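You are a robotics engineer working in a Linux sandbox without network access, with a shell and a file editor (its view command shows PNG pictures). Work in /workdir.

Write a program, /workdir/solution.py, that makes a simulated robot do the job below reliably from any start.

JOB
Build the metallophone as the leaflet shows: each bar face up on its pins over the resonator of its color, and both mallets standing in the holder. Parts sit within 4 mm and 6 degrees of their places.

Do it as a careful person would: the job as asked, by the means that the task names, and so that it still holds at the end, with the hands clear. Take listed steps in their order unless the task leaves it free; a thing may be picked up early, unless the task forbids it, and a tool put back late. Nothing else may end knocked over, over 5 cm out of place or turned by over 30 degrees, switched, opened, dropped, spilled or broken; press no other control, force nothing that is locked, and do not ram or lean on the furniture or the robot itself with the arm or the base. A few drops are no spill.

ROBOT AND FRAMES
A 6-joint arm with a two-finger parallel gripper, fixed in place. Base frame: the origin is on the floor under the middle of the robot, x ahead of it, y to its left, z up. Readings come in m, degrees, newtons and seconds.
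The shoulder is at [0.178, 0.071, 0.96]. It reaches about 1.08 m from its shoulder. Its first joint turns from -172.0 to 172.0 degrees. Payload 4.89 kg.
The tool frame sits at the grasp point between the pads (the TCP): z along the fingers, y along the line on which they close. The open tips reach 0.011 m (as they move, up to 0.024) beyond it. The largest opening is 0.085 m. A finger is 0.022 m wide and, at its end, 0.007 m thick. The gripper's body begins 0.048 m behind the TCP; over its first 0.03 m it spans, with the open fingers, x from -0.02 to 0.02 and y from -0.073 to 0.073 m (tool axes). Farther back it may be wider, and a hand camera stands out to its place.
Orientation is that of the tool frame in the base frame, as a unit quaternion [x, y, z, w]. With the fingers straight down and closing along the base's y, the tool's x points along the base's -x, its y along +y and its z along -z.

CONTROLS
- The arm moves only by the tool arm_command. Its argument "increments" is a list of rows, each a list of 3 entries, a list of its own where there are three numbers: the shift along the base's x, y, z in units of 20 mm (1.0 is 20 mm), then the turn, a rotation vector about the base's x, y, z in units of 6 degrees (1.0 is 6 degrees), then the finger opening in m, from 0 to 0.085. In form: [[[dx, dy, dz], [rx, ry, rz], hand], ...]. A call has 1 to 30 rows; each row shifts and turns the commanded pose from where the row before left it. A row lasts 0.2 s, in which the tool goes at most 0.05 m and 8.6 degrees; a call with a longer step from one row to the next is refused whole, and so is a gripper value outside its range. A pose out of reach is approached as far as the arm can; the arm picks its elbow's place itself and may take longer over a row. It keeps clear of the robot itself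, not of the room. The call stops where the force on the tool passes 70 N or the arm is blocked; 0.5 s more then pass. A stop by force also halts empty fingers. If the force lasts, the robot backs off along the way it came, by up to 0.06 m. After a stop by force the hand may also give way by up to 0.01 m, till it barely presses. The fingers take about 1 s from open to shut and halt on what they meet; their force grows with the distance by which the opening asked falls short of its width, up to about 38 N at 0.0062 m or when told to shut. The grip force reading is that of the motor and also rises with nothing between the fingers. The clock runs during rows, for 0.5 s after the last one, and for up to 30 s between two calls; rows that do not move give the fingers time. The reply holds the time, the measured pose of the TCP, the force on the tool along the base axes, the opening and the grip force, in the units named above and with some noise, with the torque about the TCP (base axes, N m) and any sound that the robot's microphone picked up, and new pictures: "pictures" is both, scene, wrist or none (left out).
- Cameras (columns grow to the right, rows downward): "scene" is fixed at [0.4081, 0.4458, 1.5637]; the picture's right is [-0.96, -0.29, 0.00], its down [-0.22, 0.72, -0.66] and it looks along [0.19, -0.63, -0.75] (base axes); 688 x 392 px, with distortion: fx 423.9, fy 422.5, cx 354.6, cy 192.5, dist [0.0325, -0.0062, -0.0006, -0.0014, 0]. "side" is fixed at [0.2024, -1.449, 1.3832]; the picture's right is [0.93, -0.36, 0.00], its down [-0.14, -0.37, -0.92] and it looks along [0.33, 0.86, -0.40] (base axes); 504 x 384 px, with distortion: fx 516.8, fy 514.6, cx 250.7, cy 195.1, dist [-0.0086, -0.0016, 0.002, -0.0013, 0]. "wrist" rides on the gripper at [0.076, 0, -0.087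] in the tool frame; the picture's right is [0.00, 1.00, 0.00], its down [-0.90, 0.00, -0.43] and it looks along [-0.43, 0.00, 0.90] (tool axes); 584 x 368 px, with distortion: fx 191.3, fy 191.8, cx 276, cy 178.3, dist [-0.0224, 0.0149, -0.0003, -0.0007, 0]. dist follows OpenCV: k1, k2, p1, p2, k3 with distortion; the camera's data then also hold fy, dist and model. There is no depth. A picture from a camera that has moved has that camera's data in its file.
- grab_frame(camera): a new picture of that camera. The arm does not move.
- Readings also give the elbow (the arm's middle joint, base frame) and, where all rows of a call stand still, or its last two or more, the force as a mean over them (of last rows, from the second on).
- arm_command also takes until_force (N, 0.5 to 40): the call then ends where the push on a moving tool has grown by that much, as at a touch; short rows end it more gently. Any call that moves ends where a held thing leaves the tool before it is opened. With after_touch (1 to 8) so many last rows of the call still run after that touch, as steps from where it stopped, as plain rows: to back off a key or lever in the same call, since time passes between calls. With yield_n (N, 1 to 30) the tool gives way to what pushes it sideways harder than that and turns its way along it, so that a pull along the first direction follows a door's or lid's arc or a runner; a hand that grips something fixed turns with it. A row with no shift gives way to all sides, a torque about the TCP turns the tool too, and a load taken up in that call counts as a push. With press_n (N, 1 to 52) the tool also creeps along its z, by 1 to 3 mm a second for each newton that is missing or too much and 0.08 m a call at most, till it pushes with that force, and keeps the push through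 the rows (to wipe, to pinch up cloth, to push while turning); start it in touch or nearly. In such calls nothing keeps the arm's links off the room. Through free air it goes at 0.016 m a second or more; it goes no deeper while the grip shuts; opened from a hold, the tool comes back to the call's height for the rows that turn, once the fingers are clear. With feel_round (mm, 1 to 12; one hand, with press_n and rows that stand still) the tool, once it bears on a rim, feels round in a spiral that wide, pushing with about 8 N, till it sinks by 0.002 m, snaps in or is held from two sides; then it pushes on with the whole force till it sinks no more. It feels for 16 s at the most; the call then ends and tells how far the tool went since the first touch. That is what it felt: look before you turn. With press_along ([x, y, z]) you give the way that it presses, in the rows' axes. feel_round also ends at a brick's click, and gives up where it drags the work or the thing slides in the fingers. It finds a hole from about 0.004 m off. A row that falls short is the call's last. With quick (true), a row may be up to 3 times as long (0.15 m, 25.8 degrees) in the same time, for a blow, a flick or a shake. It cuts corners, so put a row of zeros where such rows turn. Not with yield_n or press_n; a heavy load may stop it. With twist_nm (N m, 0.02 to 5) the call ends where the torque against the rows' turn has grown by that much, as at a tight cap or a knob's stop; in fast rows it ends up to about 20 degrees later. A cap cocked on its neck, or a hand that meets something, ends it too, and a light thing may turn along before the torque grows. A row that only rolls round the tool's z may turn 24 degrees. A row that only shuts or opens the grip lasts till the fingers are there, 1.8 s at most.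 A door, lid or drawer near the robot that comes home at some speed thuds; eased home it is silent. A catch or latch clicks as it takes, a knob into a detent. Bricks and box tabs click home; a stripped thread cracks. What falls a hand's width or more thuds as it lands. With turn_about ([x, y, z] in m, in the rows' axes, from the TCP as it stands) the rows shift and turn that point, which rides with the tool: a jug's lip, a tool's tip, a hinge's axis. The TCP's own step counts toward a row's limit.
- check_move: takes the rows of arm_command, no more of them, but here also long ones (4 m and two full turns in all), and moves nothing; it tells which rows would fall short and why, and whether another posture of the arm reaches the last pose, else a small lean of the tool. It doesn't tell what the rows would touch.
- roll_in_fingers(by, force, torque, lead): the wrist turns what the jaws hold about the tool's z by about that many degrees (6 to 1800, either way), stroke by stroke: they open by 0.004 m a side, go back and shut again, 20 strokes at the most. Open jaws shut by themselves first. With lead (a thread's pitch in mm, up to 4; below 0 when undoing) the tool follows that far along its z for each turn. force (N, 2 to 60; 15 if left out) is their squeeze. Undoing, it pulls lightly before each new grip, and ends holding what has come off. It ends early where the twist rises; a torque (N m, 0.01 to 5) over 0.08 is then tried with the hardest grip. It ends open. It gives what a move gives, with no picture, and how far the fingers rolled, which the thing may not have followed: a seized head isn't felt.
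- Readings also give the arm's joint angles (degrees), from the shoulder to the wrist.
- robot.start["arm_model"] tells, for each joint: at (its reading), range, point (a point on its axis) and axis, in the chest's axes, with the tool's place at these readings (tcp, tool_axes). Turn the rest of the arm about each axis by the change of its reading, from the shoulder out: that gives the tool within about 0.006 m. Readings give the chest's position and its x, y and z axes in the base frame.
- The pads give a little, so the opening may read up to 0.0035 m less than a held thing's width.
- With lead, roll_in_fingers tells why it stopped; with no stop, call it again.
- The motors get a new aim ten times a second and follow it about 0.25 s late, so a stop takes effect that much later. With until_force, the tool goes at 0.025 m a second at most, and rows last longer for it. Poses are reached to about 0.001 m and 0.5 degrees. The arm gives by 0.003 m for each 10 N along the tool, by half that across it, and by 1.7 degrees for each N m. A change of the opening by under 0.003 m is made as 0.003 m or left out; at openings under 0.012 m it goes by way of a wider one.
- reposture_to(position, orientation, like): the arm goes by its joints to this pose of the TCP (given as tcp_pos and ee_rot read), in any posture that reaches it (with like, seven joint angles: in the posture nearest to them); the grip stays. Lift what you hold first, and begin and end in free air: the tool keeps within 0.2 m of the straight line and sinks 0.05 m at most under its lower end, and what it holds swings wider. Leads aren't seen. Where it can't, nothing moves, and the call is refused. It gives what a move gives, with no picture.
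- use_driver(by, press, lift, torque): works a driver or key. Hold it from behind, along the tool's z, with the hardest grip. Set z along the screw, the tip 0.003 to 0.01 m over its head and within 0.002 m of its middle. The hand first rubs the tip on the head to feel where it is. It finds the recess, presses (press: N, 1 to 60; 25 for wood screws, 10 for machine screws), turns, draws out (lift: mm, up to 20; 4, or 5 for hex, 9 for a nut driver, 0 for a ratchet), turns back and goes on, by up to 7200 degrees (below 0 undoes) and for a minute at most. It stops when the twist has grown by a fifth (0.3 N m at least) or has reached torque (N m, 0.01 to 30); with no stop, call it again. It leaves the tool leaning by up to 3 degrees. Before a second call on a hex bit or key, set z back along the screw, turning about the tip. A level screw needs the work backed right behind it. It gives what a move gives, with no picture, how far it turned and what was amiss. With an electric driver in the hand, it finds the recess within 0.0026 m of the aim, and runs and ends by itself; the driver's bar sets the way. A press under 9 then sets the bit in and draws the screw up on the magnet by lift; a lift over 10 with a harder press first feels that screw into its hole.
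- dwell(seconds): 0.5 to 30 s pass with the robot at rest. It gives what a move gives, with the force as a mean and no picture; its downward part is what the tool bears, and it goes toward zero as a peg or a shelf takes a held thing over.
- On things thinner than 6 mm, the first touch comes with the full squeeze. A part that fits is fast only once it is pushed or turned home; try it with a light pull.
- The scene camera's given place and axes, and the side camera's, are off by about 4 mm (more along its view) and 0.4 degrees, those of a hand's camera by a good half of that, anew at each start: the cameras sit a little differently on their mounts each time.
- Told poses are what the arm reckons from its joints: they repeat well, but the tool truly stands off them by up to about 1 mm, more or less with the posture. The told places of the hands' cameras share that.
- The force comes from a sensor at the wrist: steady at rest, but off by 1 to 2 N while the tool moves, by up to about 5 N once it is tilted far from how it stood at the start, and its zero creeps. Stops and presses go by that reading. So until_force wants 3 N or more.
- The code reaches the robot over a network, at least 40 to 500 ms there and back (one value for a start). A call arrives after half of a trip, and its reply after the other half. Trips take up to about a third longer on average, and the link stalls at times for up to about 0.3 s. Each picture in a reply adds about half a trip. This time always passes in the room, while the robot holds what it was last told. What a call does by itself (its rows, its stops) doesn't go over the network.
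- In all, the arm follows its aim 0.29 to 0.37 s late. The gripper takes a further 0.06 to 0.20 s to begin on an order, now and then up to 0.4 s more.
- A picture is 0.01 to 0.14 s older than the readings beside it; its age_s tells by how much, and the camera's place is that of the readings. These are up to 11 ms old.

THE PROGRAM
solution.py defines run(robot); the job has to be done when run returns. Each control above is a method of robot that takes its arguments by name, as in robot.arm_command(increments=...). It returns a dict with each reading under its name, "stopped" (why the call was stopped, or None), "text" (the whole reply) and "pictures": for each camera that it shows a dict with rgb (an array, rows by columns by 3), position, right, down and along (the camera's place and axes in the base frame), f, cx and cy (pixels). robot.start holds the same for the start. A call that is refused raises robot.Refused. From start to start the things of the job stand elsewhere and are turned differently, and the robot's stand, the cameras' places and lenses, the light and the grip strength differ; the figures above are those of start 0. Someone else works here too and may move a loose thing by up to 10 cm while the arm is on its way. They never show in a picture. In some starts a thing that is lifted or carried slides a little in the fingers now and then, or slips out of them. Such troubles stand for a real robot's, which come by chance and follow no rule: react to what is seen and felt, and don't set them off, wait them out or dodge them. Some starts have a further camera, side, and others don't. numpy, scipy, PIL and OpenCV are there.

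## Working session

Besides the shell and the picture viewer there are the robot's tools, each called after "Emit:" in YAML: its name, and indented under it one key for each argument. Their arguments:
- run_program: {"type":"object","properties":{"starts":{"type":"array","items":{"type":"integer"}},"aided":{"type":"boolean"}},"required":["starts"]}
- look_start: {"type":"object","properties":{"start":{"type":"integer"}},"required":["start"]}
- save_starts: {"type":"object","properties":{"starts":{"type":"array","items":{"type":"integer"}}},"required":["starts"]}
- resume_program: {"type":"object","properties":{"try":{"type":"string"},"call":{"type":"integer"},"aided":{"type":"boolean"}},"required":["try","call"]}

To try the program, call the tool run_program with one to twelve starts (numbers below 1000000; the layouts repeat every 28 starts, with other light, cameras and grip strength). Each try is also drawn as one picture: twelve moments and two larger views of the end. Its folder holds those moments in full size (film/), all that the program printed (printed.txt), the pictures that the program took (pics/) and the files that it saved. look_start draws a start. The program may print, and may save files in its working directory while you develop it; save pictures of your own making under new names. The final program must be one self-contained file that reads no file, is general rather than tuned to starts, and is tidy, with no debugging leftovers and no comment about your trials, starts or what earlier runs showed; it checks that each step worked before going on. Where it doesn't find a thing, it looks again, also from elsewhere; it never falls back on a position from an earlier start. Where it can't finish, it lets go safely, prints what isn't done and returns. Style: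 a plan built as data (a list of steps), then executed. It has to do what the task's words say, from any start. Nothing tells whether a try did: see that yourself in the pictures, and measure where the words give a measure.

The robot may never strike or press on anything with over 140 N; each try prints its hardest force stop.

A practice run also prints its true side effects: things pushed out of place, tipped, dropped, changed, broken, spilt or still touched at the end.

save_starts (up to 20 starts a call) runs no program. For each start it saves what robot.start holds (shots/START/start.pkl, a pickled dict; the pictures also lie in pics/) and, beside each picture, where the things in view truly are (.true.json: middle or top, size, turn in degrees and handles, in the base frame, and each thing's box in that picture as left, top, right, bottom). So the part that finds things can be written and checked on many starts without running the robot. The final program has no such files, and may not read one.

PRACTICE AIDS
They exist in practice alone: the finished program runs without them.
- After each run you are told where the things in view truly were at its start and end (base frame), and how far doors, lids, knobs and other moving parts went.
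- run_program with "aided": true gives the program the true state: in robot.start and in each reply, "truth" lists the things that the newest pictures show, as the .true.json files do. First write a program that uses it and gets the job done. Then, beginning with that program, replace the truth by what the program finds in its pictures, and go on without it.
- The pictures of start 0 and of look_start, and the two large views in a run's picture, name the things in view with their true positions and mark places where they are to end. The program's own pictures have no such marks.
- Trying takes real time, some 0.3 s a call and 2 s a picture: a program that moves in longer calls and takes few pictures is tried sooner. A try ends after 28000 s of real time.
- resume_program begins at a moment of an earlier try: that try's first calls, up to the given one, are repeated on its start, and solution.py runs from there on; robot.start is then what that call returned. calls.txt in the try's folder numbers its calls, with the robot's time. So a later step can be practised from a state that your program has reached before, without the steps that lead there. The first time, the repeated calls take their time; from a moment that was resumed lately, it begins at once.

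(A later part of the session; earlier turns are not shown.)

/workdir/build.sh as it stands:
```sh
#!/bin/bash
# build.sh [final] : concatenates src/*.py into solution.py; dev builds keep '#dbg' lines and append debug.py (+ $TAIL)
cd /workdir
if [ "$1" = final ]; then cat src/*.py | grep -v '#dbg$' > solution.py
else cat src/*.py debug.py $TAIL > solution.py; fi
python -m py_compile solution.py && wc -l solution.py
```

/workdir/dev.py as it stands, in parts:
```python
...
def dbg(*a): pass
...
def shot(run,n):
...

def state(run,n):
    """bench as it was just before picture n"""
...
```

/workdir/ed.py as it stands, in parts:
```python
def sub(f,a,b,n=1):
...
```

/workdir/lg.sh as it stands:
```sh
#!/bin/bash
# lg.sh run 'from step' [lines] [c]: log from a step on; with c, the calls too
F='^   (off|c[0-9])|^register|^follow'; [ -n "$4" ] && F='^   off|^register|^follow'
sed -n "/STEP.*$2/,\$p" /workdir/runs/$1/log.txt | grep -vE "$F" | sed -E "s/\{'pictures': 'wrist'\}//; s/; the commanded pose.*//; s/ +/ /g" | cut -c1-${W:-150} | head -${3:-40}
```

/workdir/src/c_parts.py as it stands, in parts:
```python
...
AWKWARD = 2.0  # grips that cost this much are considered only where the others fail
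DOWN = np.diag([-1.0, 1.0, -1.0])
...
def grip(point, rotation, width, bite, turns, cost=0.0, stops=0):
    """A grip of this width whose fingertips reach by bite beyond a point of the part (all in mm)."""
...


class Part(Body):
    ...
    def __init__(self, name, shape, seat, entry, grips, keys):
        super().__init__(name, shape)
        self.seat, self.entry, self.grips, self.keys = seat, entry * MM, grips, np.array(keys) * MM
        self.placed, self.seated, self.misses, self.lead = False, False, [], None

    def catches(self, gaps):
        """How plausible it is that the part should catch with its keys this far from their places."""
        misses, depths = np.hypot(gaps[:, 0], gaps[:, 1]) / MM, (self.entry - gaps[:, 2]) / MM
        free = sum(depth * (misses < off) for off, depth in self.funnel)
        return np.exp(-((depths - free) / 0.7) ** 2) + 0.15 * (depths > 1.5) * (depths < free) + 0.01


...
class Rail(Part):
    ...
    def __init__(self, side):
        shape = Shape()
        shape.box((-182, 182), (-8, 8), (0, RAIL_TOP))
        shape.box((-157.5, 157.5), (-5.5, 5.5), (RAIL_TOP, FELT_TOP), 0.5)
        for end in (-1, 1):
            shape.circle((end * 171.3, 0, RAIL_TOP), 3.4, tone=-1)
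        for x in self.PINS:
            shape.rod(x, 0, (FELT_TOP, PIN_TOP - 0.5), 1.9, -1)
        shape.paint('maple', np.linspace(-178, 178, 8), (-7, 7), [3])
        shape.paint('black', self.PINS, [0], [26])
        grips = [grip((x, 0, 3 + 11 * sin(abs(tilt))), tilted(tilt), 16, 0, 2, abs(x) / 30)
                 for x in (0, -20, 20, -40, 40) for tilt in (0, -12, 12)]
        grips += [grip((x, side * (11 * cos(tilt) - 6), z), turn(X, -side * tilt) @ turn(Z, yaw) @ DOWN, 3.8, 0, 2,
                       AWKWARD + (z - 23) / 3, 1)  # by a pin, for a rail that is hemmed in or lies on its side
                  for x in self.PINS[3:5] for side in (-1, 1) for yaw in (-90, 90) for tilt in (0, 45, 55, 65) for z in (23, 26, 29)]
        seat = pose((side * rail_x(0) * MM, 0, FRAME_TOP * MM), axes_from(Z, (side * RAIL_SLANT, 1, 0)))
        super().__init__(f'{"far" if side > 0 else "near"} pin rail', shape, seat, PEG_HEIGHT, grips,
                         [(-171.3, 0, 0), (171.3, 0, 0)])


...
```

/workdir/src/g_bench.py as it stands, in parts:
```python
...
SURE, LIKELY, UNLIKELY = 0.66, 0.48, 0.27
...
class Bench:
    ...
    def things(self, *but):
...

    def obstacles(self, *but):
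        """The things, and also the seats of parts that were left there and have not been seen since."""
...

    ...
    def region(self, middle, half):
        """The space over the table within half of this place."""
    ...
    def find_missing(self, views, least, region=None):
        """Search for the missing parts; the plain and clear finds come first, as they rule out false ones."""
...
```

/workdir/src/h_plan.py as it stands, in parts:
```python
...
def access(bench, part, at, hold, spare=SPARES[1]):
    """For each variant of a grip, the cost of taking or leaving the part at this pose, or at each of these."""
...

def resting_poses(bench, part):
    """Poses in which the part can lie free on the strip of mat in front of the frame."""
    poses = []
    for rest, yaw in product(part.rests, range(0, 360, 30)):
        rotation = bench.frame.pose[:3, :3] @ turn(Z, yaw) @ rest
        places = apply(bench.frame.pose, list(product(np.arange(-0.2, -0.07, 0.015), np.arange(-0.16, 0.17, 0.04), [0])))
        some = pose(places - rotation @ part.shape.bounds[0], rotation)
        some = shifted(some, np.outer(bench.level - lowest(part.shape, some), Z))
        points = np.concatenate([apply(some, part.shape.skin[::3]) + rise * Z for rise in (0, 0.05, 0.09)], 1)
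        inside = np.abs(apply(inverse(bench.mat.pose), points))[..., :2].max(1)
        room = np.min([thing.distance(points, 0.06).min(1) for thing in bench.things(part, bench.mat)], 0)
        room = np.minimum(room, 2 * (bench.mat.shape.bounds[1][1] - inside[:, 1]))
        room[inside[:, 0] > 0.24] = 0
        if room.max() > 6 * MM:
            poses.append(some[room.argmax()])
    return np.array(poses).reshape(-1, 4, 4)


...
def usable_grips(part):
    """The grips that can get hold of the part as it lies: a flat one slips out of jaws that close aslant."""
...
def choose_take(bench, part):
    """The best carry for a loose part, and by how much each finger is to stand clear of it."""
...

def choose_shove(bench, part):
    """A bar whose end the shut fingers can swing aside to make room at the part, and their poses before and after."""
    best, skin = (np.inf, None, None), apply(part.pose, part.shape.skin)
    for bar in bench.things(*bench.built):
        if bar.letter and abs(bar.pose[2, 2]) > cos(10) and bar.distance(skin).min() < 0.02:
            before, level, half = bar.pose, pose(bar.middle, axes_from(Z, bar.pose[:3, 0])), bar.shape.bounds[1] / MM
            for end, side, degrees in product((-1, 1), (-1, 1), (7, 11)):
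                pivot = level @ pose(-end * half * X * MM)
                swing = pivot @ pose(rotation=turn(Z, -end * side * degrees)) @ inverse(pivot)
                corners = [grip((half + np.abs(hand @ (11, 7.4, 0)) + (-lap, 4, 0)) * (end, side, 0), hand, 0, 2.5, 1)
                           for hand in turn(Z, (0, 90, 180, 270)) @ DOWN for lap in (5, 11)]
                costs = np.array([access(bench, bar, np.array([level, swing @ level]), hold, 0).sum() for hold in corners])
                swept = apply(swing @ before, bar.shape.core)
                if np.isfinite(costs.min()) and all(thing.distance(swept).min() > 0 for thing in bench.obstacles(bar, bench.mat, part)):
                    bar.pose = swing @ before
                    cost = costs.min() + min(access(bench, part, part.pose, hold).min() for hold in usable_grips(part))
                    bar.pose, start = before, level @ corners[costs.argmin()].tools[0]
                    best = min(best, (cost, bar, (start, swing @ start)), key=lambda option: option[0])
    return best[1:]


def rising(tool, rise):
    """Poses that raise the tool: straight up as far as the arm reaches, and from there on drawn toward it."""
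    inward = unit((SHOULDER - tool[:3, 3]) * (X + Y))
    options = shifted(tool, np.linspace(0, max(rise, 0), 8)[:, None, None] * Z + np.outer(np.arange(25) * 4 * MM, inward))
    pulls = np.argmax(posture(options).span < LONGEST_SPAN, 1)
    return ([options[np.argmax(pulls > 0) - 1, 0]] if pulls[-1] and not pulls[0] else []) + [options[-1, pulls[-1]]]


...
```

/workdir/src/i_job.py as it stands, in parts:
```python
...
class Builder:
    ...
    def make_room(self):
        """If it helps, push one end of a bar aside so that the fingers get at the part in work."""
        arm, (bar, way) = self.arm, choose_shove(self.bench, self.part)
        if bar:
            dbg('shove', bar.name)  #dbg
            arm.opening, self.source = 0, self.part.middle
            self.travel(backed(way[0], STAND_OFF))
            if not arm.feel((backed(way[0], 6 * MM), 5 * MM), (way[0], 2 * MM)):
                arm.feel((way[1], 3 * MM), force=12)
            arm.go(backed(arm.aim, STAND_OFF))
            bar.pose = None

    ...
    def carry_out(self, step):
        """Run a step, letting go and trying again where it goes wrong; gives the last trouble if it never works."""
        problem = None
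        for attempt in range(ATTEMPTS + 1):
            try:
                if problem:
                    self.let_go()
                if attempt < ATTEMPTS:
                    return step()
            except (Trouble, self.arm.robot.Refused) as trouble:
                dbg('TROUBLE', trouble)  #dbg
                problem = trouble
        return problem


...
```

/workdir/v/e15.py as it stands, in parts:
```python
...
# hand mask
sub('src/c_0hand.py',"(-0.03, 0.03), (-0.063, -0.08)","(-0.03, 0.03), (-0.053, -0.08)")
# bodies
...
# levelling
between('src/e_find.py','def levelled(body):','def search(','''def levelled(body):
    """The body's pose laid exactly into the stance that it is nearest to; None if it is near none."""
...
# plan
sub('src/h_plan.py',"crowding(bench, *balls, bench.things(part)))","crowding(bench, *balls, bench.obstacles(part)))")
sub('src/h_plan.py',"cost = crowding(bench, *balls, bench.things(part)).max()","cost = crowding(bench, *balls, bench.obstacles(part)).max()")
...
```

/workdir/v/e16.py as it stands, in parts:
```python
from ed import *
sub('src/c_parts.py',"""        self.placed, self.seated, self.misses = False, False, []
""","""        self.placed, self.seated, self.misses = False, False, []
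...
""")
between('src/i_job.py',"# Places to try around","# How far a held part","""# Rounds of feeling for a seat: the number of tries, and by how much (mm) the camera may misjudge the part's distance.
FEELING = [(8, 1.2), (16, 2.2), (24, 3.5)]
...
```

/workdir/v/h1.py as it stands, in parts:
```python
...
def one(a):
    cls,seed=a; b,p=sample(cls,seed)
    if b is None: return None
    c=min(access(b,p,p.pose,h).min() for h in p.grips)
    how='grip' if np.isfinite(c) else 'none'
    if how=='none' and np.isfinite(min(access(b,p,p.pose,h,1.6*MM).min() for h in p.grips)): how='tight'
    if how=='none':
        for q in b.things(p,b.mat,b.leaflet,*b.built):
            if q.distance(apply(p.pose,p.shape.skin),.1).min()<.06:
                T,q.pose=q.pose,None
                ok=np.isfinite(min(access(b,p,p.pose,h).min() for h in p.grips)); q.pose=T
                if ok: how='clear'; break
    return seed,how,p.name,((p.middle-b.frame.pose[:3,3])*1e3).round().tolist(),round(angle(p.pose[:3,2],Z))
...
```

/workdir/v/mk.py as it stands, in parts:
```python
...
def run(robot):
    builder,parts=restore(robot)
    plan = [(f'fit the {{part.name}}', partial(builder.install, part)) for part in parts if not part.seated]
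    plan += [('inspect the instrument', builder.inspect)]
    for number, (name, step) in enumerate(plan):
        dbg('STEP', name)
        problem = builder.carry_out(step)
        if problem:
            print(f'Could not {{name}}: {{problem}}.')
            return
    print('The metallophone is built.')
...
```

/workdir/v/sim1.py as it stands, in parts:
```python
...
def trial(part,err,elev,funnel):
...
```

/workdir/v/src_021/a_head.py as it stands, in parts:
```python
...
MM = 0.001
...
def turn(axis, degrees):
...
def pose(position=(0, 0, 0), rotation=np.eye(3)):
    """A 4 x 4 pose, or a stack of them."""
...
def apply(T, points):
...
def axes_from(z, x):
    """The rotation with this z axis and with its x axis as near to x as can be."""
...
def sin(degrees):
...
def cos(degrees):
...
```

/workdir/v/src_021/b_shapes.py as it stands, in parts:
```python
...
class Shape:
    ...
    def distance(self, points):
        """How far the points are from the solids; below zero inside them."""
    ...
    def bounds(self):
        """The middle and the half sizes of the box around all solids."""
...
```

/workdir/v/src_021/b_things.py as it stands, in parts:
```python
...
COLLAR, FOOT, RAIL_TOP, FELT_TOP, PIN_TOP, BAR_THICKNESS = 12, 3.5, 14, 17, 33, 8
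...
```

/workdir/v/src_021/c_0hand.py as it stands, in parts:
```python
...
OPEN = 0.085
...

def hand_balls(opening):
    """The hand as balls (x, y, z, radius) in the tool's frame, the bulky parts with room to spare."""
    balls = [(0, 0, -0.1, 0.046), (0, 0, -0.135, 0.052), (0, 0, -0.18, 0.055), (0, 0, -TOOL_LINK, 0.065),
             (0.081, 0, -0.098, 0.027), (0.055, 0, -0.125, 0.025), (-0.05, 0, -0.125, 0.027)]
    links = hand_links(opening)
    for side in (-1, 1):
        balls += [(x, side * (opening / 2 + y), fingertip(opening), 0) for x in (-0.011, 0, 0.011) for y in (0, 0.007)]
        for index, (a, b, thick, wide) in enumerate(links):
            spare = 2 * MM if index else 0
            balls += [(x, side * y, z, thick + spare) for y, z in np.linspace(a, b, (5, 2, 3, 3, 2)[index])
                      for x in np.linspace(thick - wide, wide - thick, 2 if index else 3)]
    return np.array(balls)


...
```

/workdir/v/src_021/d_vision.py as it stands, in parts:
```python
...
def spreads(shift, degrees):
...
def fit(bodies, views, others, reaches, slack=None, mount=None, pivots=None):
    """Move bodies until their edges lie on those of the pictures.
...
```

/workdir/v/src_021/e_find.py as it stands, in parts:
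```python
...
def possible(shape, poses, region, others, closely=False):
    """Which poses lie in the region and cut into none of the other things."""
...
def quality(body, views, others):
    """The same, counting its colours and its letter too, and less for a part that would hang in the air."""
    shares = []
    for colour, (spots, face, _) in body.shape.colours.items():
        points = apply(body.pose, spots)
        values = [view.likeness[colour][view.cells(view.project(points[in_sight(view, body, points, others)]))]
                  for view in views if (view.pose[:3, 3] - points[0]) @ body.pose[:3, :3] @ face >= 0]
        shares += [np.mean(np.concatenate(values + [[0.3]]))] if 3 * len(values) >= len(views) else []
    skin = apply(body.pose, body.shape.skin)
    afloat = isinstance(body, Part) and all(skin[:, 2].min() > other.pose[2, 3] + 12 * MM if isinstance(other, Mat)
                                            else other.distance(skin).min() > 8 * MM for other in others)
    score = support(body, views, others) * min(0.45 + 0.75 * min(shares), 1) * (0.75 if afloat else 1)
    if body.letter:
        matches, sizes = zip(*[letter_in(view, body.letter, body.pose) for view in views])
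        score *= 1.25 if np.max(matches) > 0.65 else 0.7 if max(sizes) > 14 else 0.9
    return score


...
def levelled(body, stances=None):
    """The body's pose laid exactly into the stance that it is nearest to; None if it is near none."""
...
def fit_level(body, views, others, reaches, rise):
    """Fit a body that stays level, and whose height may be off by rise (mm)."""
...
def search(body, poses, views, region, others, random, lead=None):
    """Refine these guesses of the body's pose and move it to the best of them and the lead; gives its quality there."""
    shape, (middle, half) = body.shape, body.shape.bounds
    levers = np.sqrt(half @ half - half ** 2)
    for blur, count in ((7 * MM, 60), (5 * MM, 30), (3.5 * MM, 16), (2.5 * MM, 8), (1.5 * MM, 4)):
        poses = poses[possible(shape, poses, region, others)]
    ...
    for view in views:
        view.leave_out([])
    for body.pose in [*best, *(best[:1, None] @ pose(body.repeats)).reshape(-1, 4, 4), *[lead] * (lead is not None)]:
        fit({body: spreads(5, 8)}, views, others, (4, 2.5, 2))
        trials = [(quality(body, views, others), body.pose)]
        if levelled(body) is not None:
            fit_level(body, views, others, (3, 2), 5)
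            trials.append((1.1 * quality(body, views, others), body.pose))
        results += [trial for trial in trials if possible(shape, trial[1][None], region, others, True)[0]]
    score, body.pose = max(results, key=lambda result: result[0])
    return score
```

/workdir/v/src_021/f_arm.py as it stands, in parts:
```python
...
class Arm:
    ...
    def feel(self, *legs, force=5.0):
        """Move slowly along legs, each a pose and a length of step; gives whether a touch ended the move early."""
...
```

```bash
cd /workdir; export OMP_NUM_THREADS=1; sed -n 1,22p src/a_head.py; python3 - <<'EOF'
from ed import *
sub('src/e_find.py',"""    for body.pose in [*best, *(best[:1, None] @ pose(body.repeats)).reshape(-1, 4, 4), *[lead] * (lead is not None)]:
        fit({body: spreads(5, 8)}, views, others, (4, 2.5, 2))
        trials = [(quality(body, views, others), body.pose)]
        if levelled(body) is not None:
            fit_level(body, views, others, (3, 2), 5)
            trials.append((1.1 * quality(body, views, others), body.pose))
        results += [trial for trial in trials if possible(shape, trial[1][None], region, others, True)[0]]
    score, body.pose = max(results, key=lambda result: result[0])
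    return score
""","""    starts = [*best, *[lead] * (lead is not None)]
    for _ in range(2):  # the second round tries the best pose's look-alikes
        for body.pose in starts:
            fit({body: spreads(5, 8)}, views, others, (4, 2.5, 2))
            trials = [(quality(body, views, others), body.pose)]
            if levelled(body) is not None:
                fit_level(body, views, others, (3, 2), 5)
                trials.append((1.1 * quality(body, views, others), body.pose))
            results += [trial for trial in trials if possible(shape, trial[1][None], region, others, True)[0]]
        score, body.pose = max(results, key=lambda result: result[0])
        starts = body.pose @ pose(body.repeats) if score else []
    return score
""")
sub('src/e_find.py',"min(0.45 + 0.75 * min(shares), 1)","min(0.45 + 0.75 * min(shares, default=0.3), 1)")
sub('src/c_parts.py',"""        grips += [grip((x, side * (11 * cos(tilt) - 6), z), turn(X, -side * tilt) @ turn(Z, yaw) @ DOWN, 3.8, 0, 2,
                       AWKWARD + (z - 23) / 3, 1)  # by a pin, for a rail that is hemmed in or lies on its side
                  for x in self.PINS[3:5] for side in (-1, 1) for yaw in (-90, 90) for tilt in (0, 45, 55, 65) for z in (23, 26, 29)]
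""","""        grips += [grip((x, side * (11 * cos(tilt) - 6), FELT_TOP + 11 * sin(tilt) + gap), turn(X, -side * tilt) @ turn(Z, yaw) @ DOWN,
                       3.8, 0, 2, AWKWARD + gap / 3, 1)  # by a pin, for a rail that is hemmed in or lies on its side
                  for x in self.PINS[3:5] for side in (-1, 1) for yaw in (-90, 90) for tilt in (0, 45, 55, 65) for gap in (1.5, 4)]
""")
sub('src/c_parts.py',"""        self.seat, self.entry, self.grips, self.keys = seat, entry * MM, grips, np.array(keys) * MM
""","""        self.seat, self.entry, self.keys = seat, entry * MM, np.array(keys) * MM
        self.grips = [hold for hold in grips if self.admits(hold)]
""")
sub('src/c_parts.py','''    def catches(self, gaps):''','''    def admits(self, hold):
        """Whether the open hand gets into this grip without touching the part."""
        balls = hand_balls(min(hold.width + 8 * MM, OPEN))
        return np.all(self.shape.distance(apply(hold.tools[0], balls[:, :3])) > balls[:, 3])

    def catches(self, gaps):''')
sub('src/c_0hand.py',"def hand_balls(opening):","@lru_cache(maxsize=64)\ndef hand_balls(opening):")
EOF
W=150 ./lg.sh 027_start158 'F bar' 70 c | grep -vE "w=8[45]\.[0-9] g=0\.[0-9] *$" | grep -vE "n=[12] p.*g=0\.[0-9] *$" | cut -c1-130 | sed '/STEP fit the G/,$d'
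```

```text
"""Build the metallophone: resonators, pin rails, tone bars and mallets, in the leaflet's order.

Every part has a small 3D model. Parts are found by searching the pictures for their outlines and
colours, and measured by fitting the model's edges to the hand camera's pictures. Grasps are chosen
with a model of the arm and the hand, so that they reach and stay clear at both ends of a carry.
Lengths are in metres and angles in degrees unless a name says otherwise.
"""
from collections import namedtuple
from functools import cached_property, partial
from itertools import permutations, product

import cv2
import numpy as np
from numpy.linalg import inv as inverse
from scipy.spatial.transform import Rotation

MM = 0.001
X, Y, Z = np.eye(3)


# ---------------------------------------------------------------- poses

STEP fit the F bar
carry F bar 1.3 0 0 False 0.0015 [ 0. 0. 16.03 0. 180. 0. ]
 c260 t=624.4 n=16 p=[656.5 109.3 831. ] f=[-0.5, 1.1, 0.3] w=40.3 g=0.1 
 c261 t=625.3 n=1 p=[656.4 109.3 831.1] f=[-0.5, 1.0, 0.4] w=40.3 g=0.1 pic86
measure F bar [0.86 1.04] [ 0.15 0.34 -0.03 0. -0. -0.06]
 c262 t=628.6 n=13 p=[657.9 109.5 780.6] f=[-0.3, 0.3, 0.0] w=40.3 g=0.0 {'until_force': 5.0} 
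 c263 t=630.1 n=2 p=[657.8 109.5 780.6] f=[-0.6, 0.1, -0.4] w=26.0 g=23.0 
DROP at row 8 of 18
 c264 t=633.6 n=14 p=[735. -47.6 900.7] f=[-0.3, 0.8, 0.4] w=36.4 g=0.1 
 c265 t=635.2 n=2 p=[735. -47.6 900.7] f=[-0.3, 0.6, 0.4] w=0.0 g=18.4 
TROUBLE dropped on purpose
 c269 t=640.0 n=1 p=[663.3 21.7 914.2] f=[-0.7, -0.1, 0.5] w=85.1 g=0.0 pic87
 c271 t=643.4 n=1 p=[626.4 33.3 911. ] f=[-1.4, -1.2, 1.3] w=85.1 g=0.1 pic88
 c273 t=646.9 n=1 p=[661.5 44.5 914.3] f=[0.0, -0.3, 0.5] w=85.1 g=0.0 pic89
 c275 t=650.5 n=1 p=[624.9 58.3 909.2] f=[0.3, -0.3, 0.2] w=85.1 g=0.0 pic90
verify F bar 0.43 1.0 [ 0.42 0.33 0.08 -0.93 0.7 -0.61] False
find F bar 0.28 [-178.5 378.6 17.1] 145.9 0
find F bar 0.53 [-124.3 390.9 10.6] 146.0 1
find F bar 1.01 [-91.7 195.7 67.9] 43.5 2
carry F bar 1.57 0 0 False 0.0015 [ 5. 0. 17.8 -0. -168. -0. ]
 c276 t=664.2 n=26 p=[677.5 15. 878.8] f=[-1.9, -1.1, 1.9] w=40.3 g=0.1 
 c277 t=665.0 n=1 p=[677.5 15. 878.6] f=[-2.0, -1.1, 1.3] w=40.3 g=0.1 pic91
measure F bar [0.85] [-0.02 0.08 0.04 0.23 0.33 -0.07]
 c278 t=668.4 n=13 p=[699.5 0.2 835.9] f=[-1.7, -0.8, 1.2] w=40.3 g=0.0 {'until_force': 5.0} 
 c279 t=669.8 n=2 p=[699.5 0.3 836. ] f=[-2.0, -0.6, 2.0] w=26.0 g=22.7 
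 c280 t=671.0 n=13 p=[699.1 0.2 928.4] f=[-1.9, -1.5, 0.2] w=0.0 g=13.4 stopped in row 4: the held thing left the tool
TROUBLE the arm stopped on its way (stopped in row 4: the held thing left the tool
 c284 t=675.8 n=1 p=[715.3 -17.1 914.9] f=[-0.7, -0.7, 1.1] w=85.1 g=0.1 pic92
 c286 t=679.2 n=1 p=[679. -6.3 912.4] f=[-0.9, -1.3, 1.3] w=85.1 g=0.1 pic93
 c288 t=682.8 n=1 p=[713.5 4.5 914.4] f=[0.1, -0.3, 0.4] w=85.1 g=0.0 pic94
 c290 t=686.3 n=1 p=[678.7 18.7 909.1] f=[-0.6, 0.1, 1.2] w=85.1 g=0.1 pic95
verify F bar 0.44 1.6 [ 1.03 0.71 -0.2 0.68 -0.34 0.43] False
find F bar 0.52 [-59.1 383. 14.3] 131.7 0
find F bar 0.54 [-56.8 385.4 12. ] 133.0 1
find F bar 1.03 [-86.6 191.5 68.2] 52.6 2
carry F bar 2.11 0 0 False 0.0015 [ 5. 0. 17.8 -0. -168. -0. ]
 c291 t=699.0 n=24 p=[666.6 -14.6 871.9] f=[-1.4, -1.6, 1.9] w=40.0 g=0.0 
 c292 t=699.9 n=1 p=[666.6 -14.6 871.9] f=[-1.4, -1.2, 1.5] w=40.0 g=0.1 pic96
measure F bar [0.85] [-0.16 -0.28 0.07 -0.11 0.04 -0.07]
 c293 t=703.3 n=13 p=[698.1 -12.5 832.7] f=[-1.6, -2.8, 1.7] w=40.0 g=0.1 {'until_force': 5.0} 
 c294 t=705.1 n=2 p=[698.2 -12.2 833. ] f=[-0.7, -0.8, 2.6] w=26.0 g=22.8 
 c295 t=706.4 n=14 p=[698.1 -12.5 940.8] f=[-1.6, -2.3, 1.4] w=0.0 g=18.0 stopped in row 4: the held thing left the tool
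TROUBLE the arm stopped on its way (stopped in row 4: the held thing left the tool
 c299 t=711.7 n=1 p=[720.4 -21.8 914.3] f=[-1.7, 1.3, -0.1] w=85.1 g=0.1 pic97
 c301 t=715.1 n=1 p=[683.2 -11. 911.6] f=[-1.3, -1.6, 1.0] w=85.1 g=0.0 pic98
 c303 t=718.7 n=1 p=[717.7 0.7 914.1] f=[-0.8, 0.3, 0.1] w=85.1 g=0.0 pic99
 c305 t=722.2 n=1 p=[683.5 15.2 908.5] f=[-0.5, 0.5, -0.1] w=85.1 g=0.1 pic100
verify F bar 0.42 2.3 [ 1.6 1.07 -0.4 1.38 -0.34 0.34] False
find F bar 1.18 [-28.4 220.5 4.4] 0.0 0
TROUBLE no grip on it is in reach and clear of the other things
```

```bash
cd /workdir; export OMP_NUM_THREADS=1; python3 - <<'EOF'
from ed import *
sub('src/a_head.py',"from functools import cached_property, partial","from functools import cached_property, lru_cache, partial")
s=open('src/h_plan.py').read(); i=s.index('def choose_shove'); j=s.index('def rising')
s=s[:i]+'''def shoves(bar):
    """Ways to move a flat bar with the shut fingers: its motions on the way, and the holds that push it so."""
    half = bar.shape.bounds[1] / MM
    for end, side, degrees in product((-1, 1), (-1, 1), (7, 11)):  # swinging one end aside
        pivot = pose(-end * half * X * MM)
        yield (pivot @ pose(rotation=turn(Z, -end * side * np.linspace(0, degrees, 3))) @ inverse(pivot),
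               [grip((half + np.abs(hand @ (11, 7.4, 0)) + (-lap, 4, 0)) * (end, side, 0), hand, 0, 2.5, 1)
                for hand in turn(Z, (0, 90, 180, 270)) @ DOWN for lap in (5, 11)])
    for end, length in product((-1, 1), (0.03, 0.06, 0.1, 0.15)):  # sliding it endwise
        yield (pose(np.outer(np.linspace(0, -end * length, 6), X)),
               [grip((end * (half[0] + 11.4), 11 * sin(lean), 11 * sin(abs(lean)) - 2.5), turn(X, lean) @ turn(Z, yaw) @ DOWN, 0, 0, 1)
                for yaw in (-90, 90) for lean in (0, -25, 25, -45, 45)])


def choose_shove(bench, part):
    """The bar to push so that the fingers get at the part, and the tool's poses on the way; None if no push helps."""
    best, skin = (np.inf, None, None), apply(part.pose, part.shape.skin)
    for bar in bench.things(*bench.built):
        if bar.letter and abs(bar.pose[2, 2]) > cos(10) and bar.distance(skin).min() < 0.02:
            before, level = bar.pose, pose(bar.middle, axes_from(Z, bar.pose[:3, 0]))
            for motions, holds in shoves(bar):
                poses = level @ motions @ inverse(level) @ before
                swept = apply(poses, bar.shape.core)
                if on_mat(bench, poses[-1, :3, 3]) and all(
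                        thing.distance(swept).min() > 0 for thing in bench.obstacles(bar, bench.mat, part)):
                    costs = np.array([access(bench, bar, level @ motions, hold, 0).max() for hold in holds])
                    if costs.min() < best[0]:
                        bar.pose = poses[-1]
                        cost = costs.min() + min(access(bench, part, part.pose, hold).min() for hold in usable_grips(part))
                        bar.pose, way = before, level @ motions @ holds[costs.argmin()].tools[0]
                        best = min(best, (cost + np.linalg.norm(motions[-1, :3, 3]) / 0.05, bar, way), key=lambda option: option[0])
    return best[1:]


'''+s[j:]
s=s.replace('''def resting_poses(''','''def on_mat(bench, point):
    return np.all(np.abs(apply(inverse(bench.mat.pose), [point])[0, :2]) < bench.mat.shape.bounds[1][:2])


def resting_poses(''')
open('src/h_plan.py','w').write(s)
sub('src/i_job.py',"arm.feel((way[1], 3 * MM), force=12)","arm.feel((way[-1], 3 * MM), force=12)")
s=open('v/h1.py').read()
s=s.replace("for h in p.grips","for h in usable_grips(p)").replace("""    if how=='none':
""","""    if how=='none' and choose_shove(b,p)[0]: how='drag'
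    if how=='none':
""")
open('v/h1.py','w').write(s)
EOF
python3 - <<'EOF'
from dev import *
import time
t=time.time(); b,v=state('027_start158',101); print(time.time()-t)
b,v=state('027_start158',100); p=b.part; b.find_missing([shot('027_start158',n) for n in range(97,101)],SURE,b.region(np.array([.77,.02,.75]),(.1,.1)))
t=time.time(); print(choose_take(b,p)[0].cost); bar,way=choose_shove(b,p); print(bar and (bar.name,way[0],way[-1][:3,3]),time.time()-t)
EOF
timeout 500 python3 v/h1.py Bar,Rail 160
```

```text
0.36266040802001953
inf
('F bar', array([[ 0.0274,  0.9996,  0.    ,  0.675 ],
       [ 0.9996, -0.0274,  0.    ,  0.021 ],
       [ 0.    ,  0.    , -1.    ,  0.7752],
       [ 0.    ,  0.    ,  0.    ,  1.    ]]), array([0.775 , 0.0182, 0.7752])) 2.7110114097595215
Bar 157 {'grip': 143, 'drag': 4, 'tight': 1, 'clear': 0, 'none': 9} 137 s
   (5, 'none', 'A bar', [71.0, 212.0, 4.0], 180)
   (85, 'none', 'A bar', [94.0, 176.0, 4.0], 180)
   (105, 'none', 'E bar', [95.0, 113.0, 4.0], 0)
   (121, 'none', 'E bar', [-73.0, 50.0, 4.0], 180)
   (123, 'none', 'low C bar', [-21.0, 217.0, 4.0], 0)
   (141, 'none', 'F bar', [-82.0, 55.0, 4.0], 180)
   (144, 'none', 'E bar', [-77.0, 3.0, 4.0], 180)
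   (149, 'none', 'E bar', [67.0, -3.0, 4.0], 180)
   (151, 'none', 'A bar', [-61.0, 18.0, 4.0], 180)
Rail 160 {'grip': 152, 'drag': 0, 'tight': 0, 'clear': 3, 'none': 5} 126 s
   (36, 'none', 'far pin rail', [-100.0, -24.0, 8.0], 90)
   (42, 'none', 'far pin rail', [-110.0, -24.0, 8.0], 90)
   (77, 'none', 'far pin rail', [-81.0, -18.0, 8.0], 90)
   (135, 'none', 'far pin rail', [-106.0, -88.0, 8.0], 90)
   (142, 'none', 'far pin rail', [-92.0, -97.0, 8.0], 90)
```

```bash
cd /workdir; export OMP_NUM_THREADS=1; python3 - <<'EOF'
from ed import *
sub('src/h_plan.py',"(0.03, 0.06, 0.1, 0.15)):  # sliding","(0.03, 0.06, 0.1, 0.15, 0.21, 0.28)):  # sliding")
sub('src/i_job.py',"""            except (Trouble, self.arm.robot.Refused) as trouble:
                dbg('TROUBLE', trouble)  #dbg
""","""            except Exception as trouble:  # be it a failed check, a refused call or a fit that broke down
                dbg('TROUBLE', trouble, '' if isinstance(trouble, Trouble) else 'CRASH ' + __import__('traceback').format_exc())  #dbg
""")
EOF
grep -n "A bar" -A0 runs/027_start164/log.txt | tail -3; tail -8 runs/027_start164/log.txt | cut -c1-120; ls runs/027_start164/shot* | tail -1; python3 v/g1.py 027_start156:74-77 027_start164:$(ls runs/027_start164/shot* | tail -4 | head -1 | sed -E 's/.*_([0-9]+)\.pkl/\1/')-$(ls runs/027_start164/shot* | tail -1 | sed -E 's/.*_([0-9]+)\.pkl/\1/')
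```

```text
--
666:verify A bar 0.21 1.2 [-0.61  0.04  0.41  0.7  -0.82  0.03] False
667:find A bar 0.45 [143.8  12.2  15.1] 125.5 0
   off [-0.5 -1.2 -1.2] [ 0.27 -0.19  0.12]
   c295 t=730.6 n=1 p=[777.2 -72.1 912.6] f=[0.7, -0.3, 0.4] w=85.2 g=0.1 {'pictures': 'wrist'}   pic98
   c296 t=733.3 n=10 p=[743.2 -56.6 908.7] f=[0.2, -0.2, -0.7] w=85.2 g=0.0    
   off [ 1.3 -0.3 -0.5] [0.33 0.24 0.01]
   c297 t=734.2 n=1 p=[743.2 -56.6 908.8] f=[0.3, -0.3, -0.5] w=85.2 g=0.2 {'pictures': 'wrist'}   pic99
follow_frame 0.7 5572
verify A bar 0.21 1.2 [-0.61  0.04  0.41  0.7  -0.82  0.03] False
find A bar 0.45 [143.8  12.2  15.1] 125.5 0
runs/027_start164/shot_099_99.pkl
   find far pin rail 0.79 [-95.8   1.9   8.9] 88.3 0
027_start156:74-77 far pin rail 4 s
   carry 9.0 stops 1 gcost 2.5 tilt 23>65 goal tilt 0 [-0.2  -0.04  0.  ] 0.005 3 s
   find A bar 0.5 [  97.3 -102.3   10.5] 124.4 0
   find A bar 0.5 [  97.6 -102.4   10.1] 124.4 1
   find A bar 1.06 [  3.6  19.8 105. ] 0.0 2
027_start164:96-99 A bar 8 s
   carry 2.7 stops 0 gcost 0.8 tilt 12>12 goal tilt 0 [-0.    -0.06   0.101] 0.0015 0 s
```

View /workdir/v/a.png

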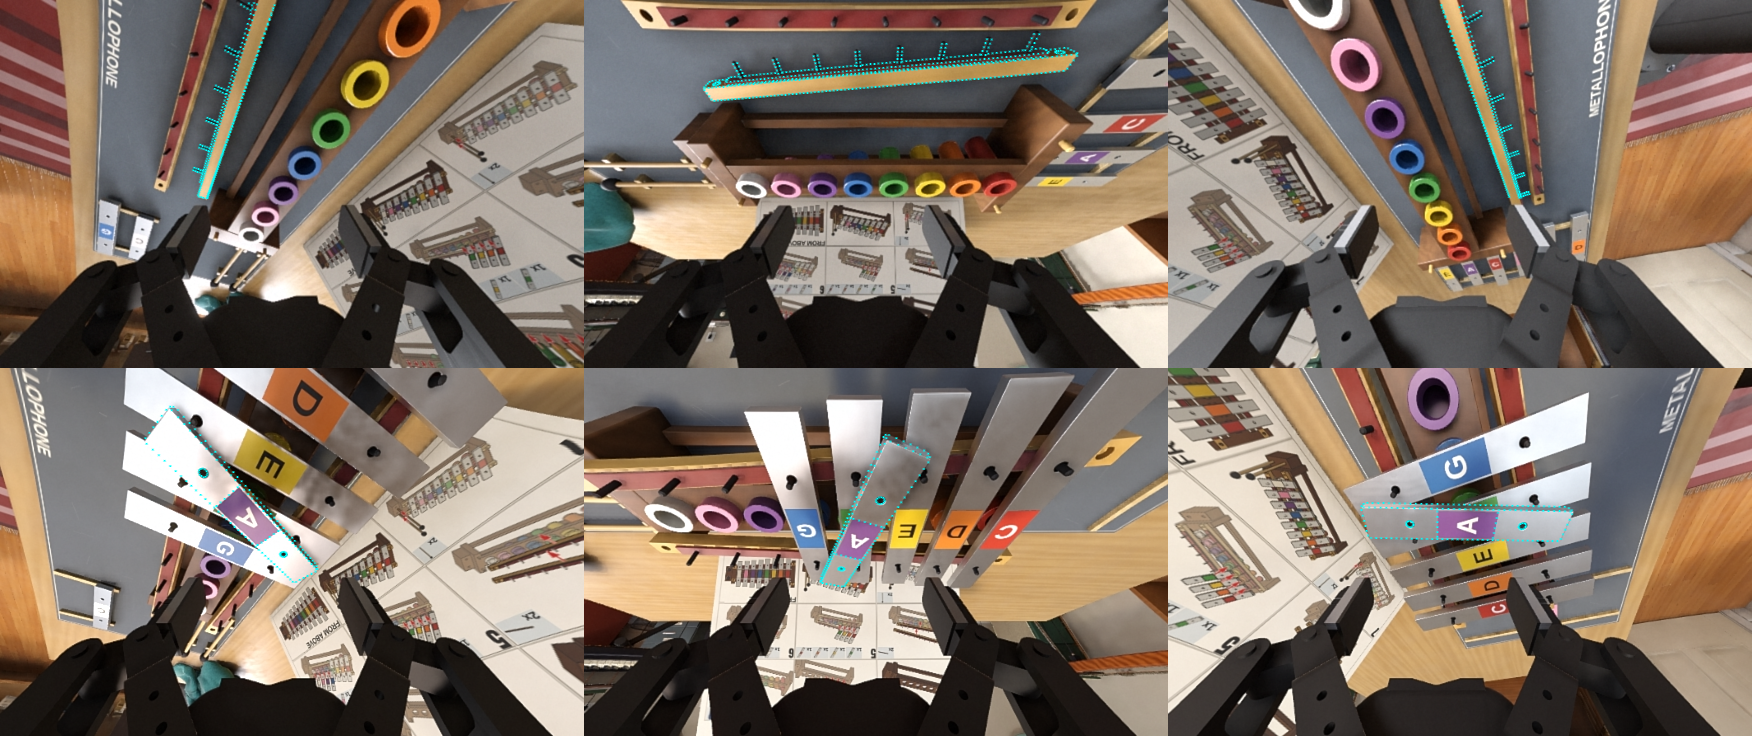

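```bash
cd /workdir; python3 v/mk.py 027_start156 74; sed -i 's/for part in parts if not part.seated\]/for part in parts[:10] if not part.seated]/; /inspect the instrument/d' v/tail.py; TAIL=v/tail.py ./build.sh; sed -n 230p runs/027_start156/calls.txt
```

```text
1944 solution.py
230 566.3 s arm_command
```

Emit:
resume_program:
  try: "027_start156"
  call: 230

```text
start 156: the program ran to its end; ended at 988 s after 164 calls; force stops 0; side effects: none; picture: runs/028_start156/film.png
truly, at the start (base frame, m): pin rail middle [0.66, -0.17, 0.765], turned -90.0 degrees; pin rail middle [0.715, -0.17, 0.765], turned -90.0 degrees; low c tone bar middle [0.818, 0.16, 0.76], turned -90.0 degrees; red resonator middle [0.711, -0.386, 0.788], turned -11.0 degrees; d tone bar middle [0.65, 0.16, 0.76], turned -90.0 degrees; orange resonator middle [0.768, -0.526, 0.784], turned -90.0 degrees; e tone bar middle [0.93, 0.16, 0.76], turned -90.0 degrees; yellow resonator middle [0.828, -0.586, 0.78], turned -90.0 degrees; f tone bar middle [0.706, 0.16, 0.76], turned -90.0 degrees; green resonator middle [0.768, -0.406, 0.778], turned -90.0 degrees; g tone bar middle [0.65, -0.5, 0.76], turned -90.0 degrees; blue resonator middle [0.768, -0.586, 0.775], turned -90.0 degrees; a tone bar middle [0.874, 0.16, 0.76], turned -90.0 degrees; purple resonator middle [0.828, -0.526, 0.772], turned -90.0 degrees; b tone bar middle [0.762, 0.16, 0.76], turned -90.0 degrees; pink resonator middle [0.768, -0.466, 0.769], turned -90.0 degrees
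truly, at the end (base frame, m): pin rail middle [0.895, -0.155, 0.841], turned 87.0 degrees; pin rail middle [0.802, -0.155, 0.841], turned -86.0 degrees; low c tone bar middle [0.818, 0.16, 0.76], turned -90.0 degrees; red resonator middle [0.848, -0.016, 0.798], turned 14.0 degrees; d tone bar middle [0.65, 0.16, 0.76], turned -90.0 degrees; orange resonator middle [0.848, -0.056, 0.802], turned -98.0 degrees; e tone bar middle [0.93, 0.16, 0.76], turned -90.0 degrees; yellow resonator middle [0.848, -0.095, 0.806], turned -125.0 degrees; f tone bar middle [0.706, 0.16, 0.76], turned -90.0 degrees; green resonator middle [0.848, -0.136, 0.808], turned -69.0 degrees; g tone bar middle [0.65, -0.5, 0.76], turned -90.0 degrees; blue resonator middle [0.848, -0.175, 0.811], turned -124.0 degrees; a tone bar middle [0.874, 0.16, 0.76], turned -90.0 degrees; purple resonator middle [0.849, -0.215, 0.814], turned -112.0 degrees; b tone bar middle [0.762, 0.16, 0.76], turned -90.0 degrees; pink resonator middle [0.849, -0.255, 0.817], turned -79.0 degrees
The metallophone is built.
```

```bash
cd /workdir; W=130 ./lg.sh 028_start156 'far pin' 30 | cut -c1-130; python3 v/mk.py 027_start158 97; sed -i 's/for part in parts if not part.seated\]/for part in parts[:14] if not part.seated]/; /inspect the instrument/d' v/tail.py; TAIL=v/tail.py ./build.sh; sed -n 299p runs/027_start158/calls.txt
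```

```text
STEP fit the far pin rail
verify far pin rail 0.18 2.6 [ 0.63 1.07 0.81 1.75 0.2 -0.33] False
find far pin rail 0.78 [-95.8 1.6 9.1] 87.3 0
carry far pin rail 8.79 1 0 True 0.005 [ 20.03 20.74 38.77 87.26 -87.26 55.59]
measure far pin rail [0.8] [ 0.71 -0.24 0.02 -1.93 0.35 0.21]
TROUBLE the fingers did not get hold of it 
verify far pin rail 0.27 4.2 [-0.73 -0.38 -0.34 1.16 -0.68 1.02] False
find far pin rail 0.89 [-94.7 4.4 9.2] 90.0 0
carry far pin rail 10.29 0 0 True 0.012 [ 20.03 20.74 38.77 87.26 87.26 -55.59]
measure far pin rail [0.84 0.97] [ 0.64 -0.63 0.85 0. 0.06 -0. ]
TROUBLE the fingers did not get hold of it 
verify far pin rail 0.27 3.2 [-0.53 -0.37 -0.54 0.53 -0.57 0.59] False
find far pin rail 0.88 [-92.4 5.7 8.5] 90.0 0
carry far pin rail 9.16 0 0 True 0.005 [-20.03 20.74 38.77 87.26 -87.26 55.59]
measure far pin rail [0.83 1. ] [ 0.38 0.03 -0.46 0. 0.04 -0. ]
TROUBLE the fingers did not get hold of it 
verify far pin rail 0.26 2.7 [-0.29 -0.6 -0.43 1.28 -0.28 0.61] False
find far pin rail 0.89 [-90.9 7.2 8.8] 90.0 0
carry far pin rail 10.34 1 1 True 0.012 [ 20.03 -20.74 38.77 -87.26 87.26 55.59]
measure far pin rail [0.85 0.99] [ 0.41 -0.55 0.77 0. 0.02 -0. ]
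TROUBLE the fingers did not get hold of it 
verify far pin rail 0.26 2.7 [-0.63 -0.39 -0.56 1.58 -0.45 0.48] False
find far pin rail 0.67 [-71.5 8.4 7.8] 93.6 0
TROUBLE no grip on it is in reach and clear of the other things 
verify far pin rail 0.26 2.9 [ 0.03 -0.57 -0.29 1.62 -0.27 0.7 ] False
find far pin rail 0.89 [-89.6 7.7 8.9] 90.0 0
carry far pin rail 11.65 0 0 True 0.005 [ 20.03 20.74 38.77 87.26 -87.26 55.59]
measure far pin rail [0.82 0.98] [ 0.52 -0.15 -0.34 0. 0.05 -0. ]
TROUBLE the fingers did not get hold of it 
verify far pin rail 0.25 4.3 [-0.5 -0.68 -0.88 0.98 -0.87 0.6 ] False
1944 solution.py
299 711.7 s arm_command
```

Emit:
resume_program:
  try: "027_start158"
  call: 299

```text
start 158: the program ran to its end; ended at 865 s after 63 calls; force stops 0; side effects: none; picture: runs/029_start158/film.png
truly, at the start (base frame, m): pin rail middle [0.61, -0.22, 0.765], turned -90.0 degrees; pin rail middle [0.665, -0.22, 0.765], turned -90.0 degrees; low c tone bar middle [0.768, 0.11, 0.76], turned -90.0 degrees; red resonator middle [0.606, -0.439, 0.788], turned 180.0 degrees; d tone bar middle [0.6, 0.11, 0.76], turned -90.0 degrees; orange resonator middle [0.718, -0.576, 0.784], turned -90.0 degrees; e tone bar middle [0.88, 0.11, 0.76], turned -90.0 degrees; yellow resonator middle [0.778, -0.636, 0.78], turned -90.0 degrees; f tone bar middle [0.656, 0.11, 0.76], turned -90.0 degrees; green resonator middle [0.718, -0.456, 0.778], turned -90.0 degrees; g tone bar middle [0.6, -0.55, 0.76], turned -90.0 degrees; blue resonator middle [0.71, -0.636, 0.775], turned -100.0 degrees; a tone bar middle [0.824, 0.11, 0.76], turned -90.0 degrees; purple resonator middle [0.77, -0.548, 0.772], turned 16.0 degrees; b tone bar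 middle [0.712, 0.11, 0.76], turned -90.0 degrees; pink resonator middle [0.718, -0.516, 0.769], turned -90.0 degrees
truly, at the end (base frame, m): pin rail middle [0.753, -0.202, 0.841], turned -87.0 degrees; pin rail middle [0.847, -0.201, 0.841], turned -93.0 degrees; low c tone bar middle [0.799, -0.062, 0.846], turned 1.0 degrees; red resonator middle [0.8, -0.062, 0.798], turned -139.0 degrees; d tone bar middle [0.799, -0.102, 0.846], turned 0.0 degrees; orange resonator middle [0.8, -0.102, 0.802], turned -83.0 degrees; e tone bar middle [0.799, -0.142, 0.846], turned 0.0 degrees; yellow resonator middle [0.8, -0.143, 0.806], turned -141.0 degrees; f tone bar middle [0.8, -0.182, 0.846], turned 0.0 degrees; green resonator middle [0.8, -0.182, 0.808], turned -78.0 degrees; g tone bar middle [0.6, -0.55, 0.76], turned -90.0 degrees; blue resonator middle [0.8, -0.222, 0.811], turned -113.0 degrees; a tone bar middle [0.824, 0.11, 0.76], turned -90.0 degrees; purple resonator middle [0.8, -0.263, 0.814], turned 34.0 degrees; b tone bar middle [0.712, 0.11, 0.76], turned -90.0 degrees; pink resonator middle [0.8, -0.302, 0.817], turned -79.0 degrees
The metallophone is built.
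```

```bash
cd /workdir; W=130 ./lg.sh 029_start158 'F bar' 30 | cut -c1-130
```

```text
STEP fit the F bar
verify F bar 0.39 2.2 [ 1.5 1.48 -0.25 0.64 -0.23 -0. ] False
find F bar 1.2 [-28.4 220.6 4.2] 0.0 0
shove F bar
TROUBLE no grip on it is in reach and clear of the other things 
verify F bar 0.45 1.1 [ 0.3 0.79 -0.48 -0.31 0.04 -0.22] False
find F bar 1.12 [ 66.4 218.7 4.1] 0.0 0
carry F bar 6.82 0 1 True 0.005 [ 64.12 0. 17.03 0. 180. 0. ]
measure F bar [0.85 1.02] [ 0.91 -0.1 -0.04 -0. -0. -0.09]
TROUBLE the arm stopped on its way (stopped in row 4: the held thing left the tool
verify F bar 0.27 0.8 [-0.1 -0.15 -0.37 -0.63 0.41 -0.15] False
find F bar 1.14 [ 67.6 218.3 4.2] 0.0 0
carry F bar 6.83 0 1 True 0.005 [ 64.12 0. 17.03 0. 180. 0. ]
measure F bar [0.86 1.02] [ 0.63 0.1 0.03 -0. -0. -0.07]
carry F bar 2.06 0 0 False 0.0015 [ 0. 0. 16.03 0. 180. 0. ]
measure F bar [0.86 1.02] [ 0.26 -0.74 0.34 -0.32 -0.12 -0.11]
carry F bar 1.75 0 0 False 0.0015 [ 0. 0. 16.03 0. 180. 0. ]
measure F bar [0.87 1.04] [ 0.8 -0.06 -0.08 -0. 0. -0.07]
watch [0.8 0.72 0.74 0.73 0.73 0.73] [-0.06 0.19 -0.02 -0.02 -0. 0.06] keys [[-0.4, -0.0, 40.6], [-0.4, -0.2, 40.1]]
watch [0.82 0.74 0.74 0.74 0.74 0.73] [ 0.01 -0.03 -0.02 0. 0. 0.04] keys [[-0.3, -0.2, 22.0], [-0.3, -0.4, 21.6]]
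insert -14.7 aim [0. 0.] at [0.6 0.6] sight [ 0.6 0. -0.8] 1.3 1.5
verify F bar 0.77 0.7 [ 0.42 0.44 0.21 -0.06 -0.12 -0.15] True
```

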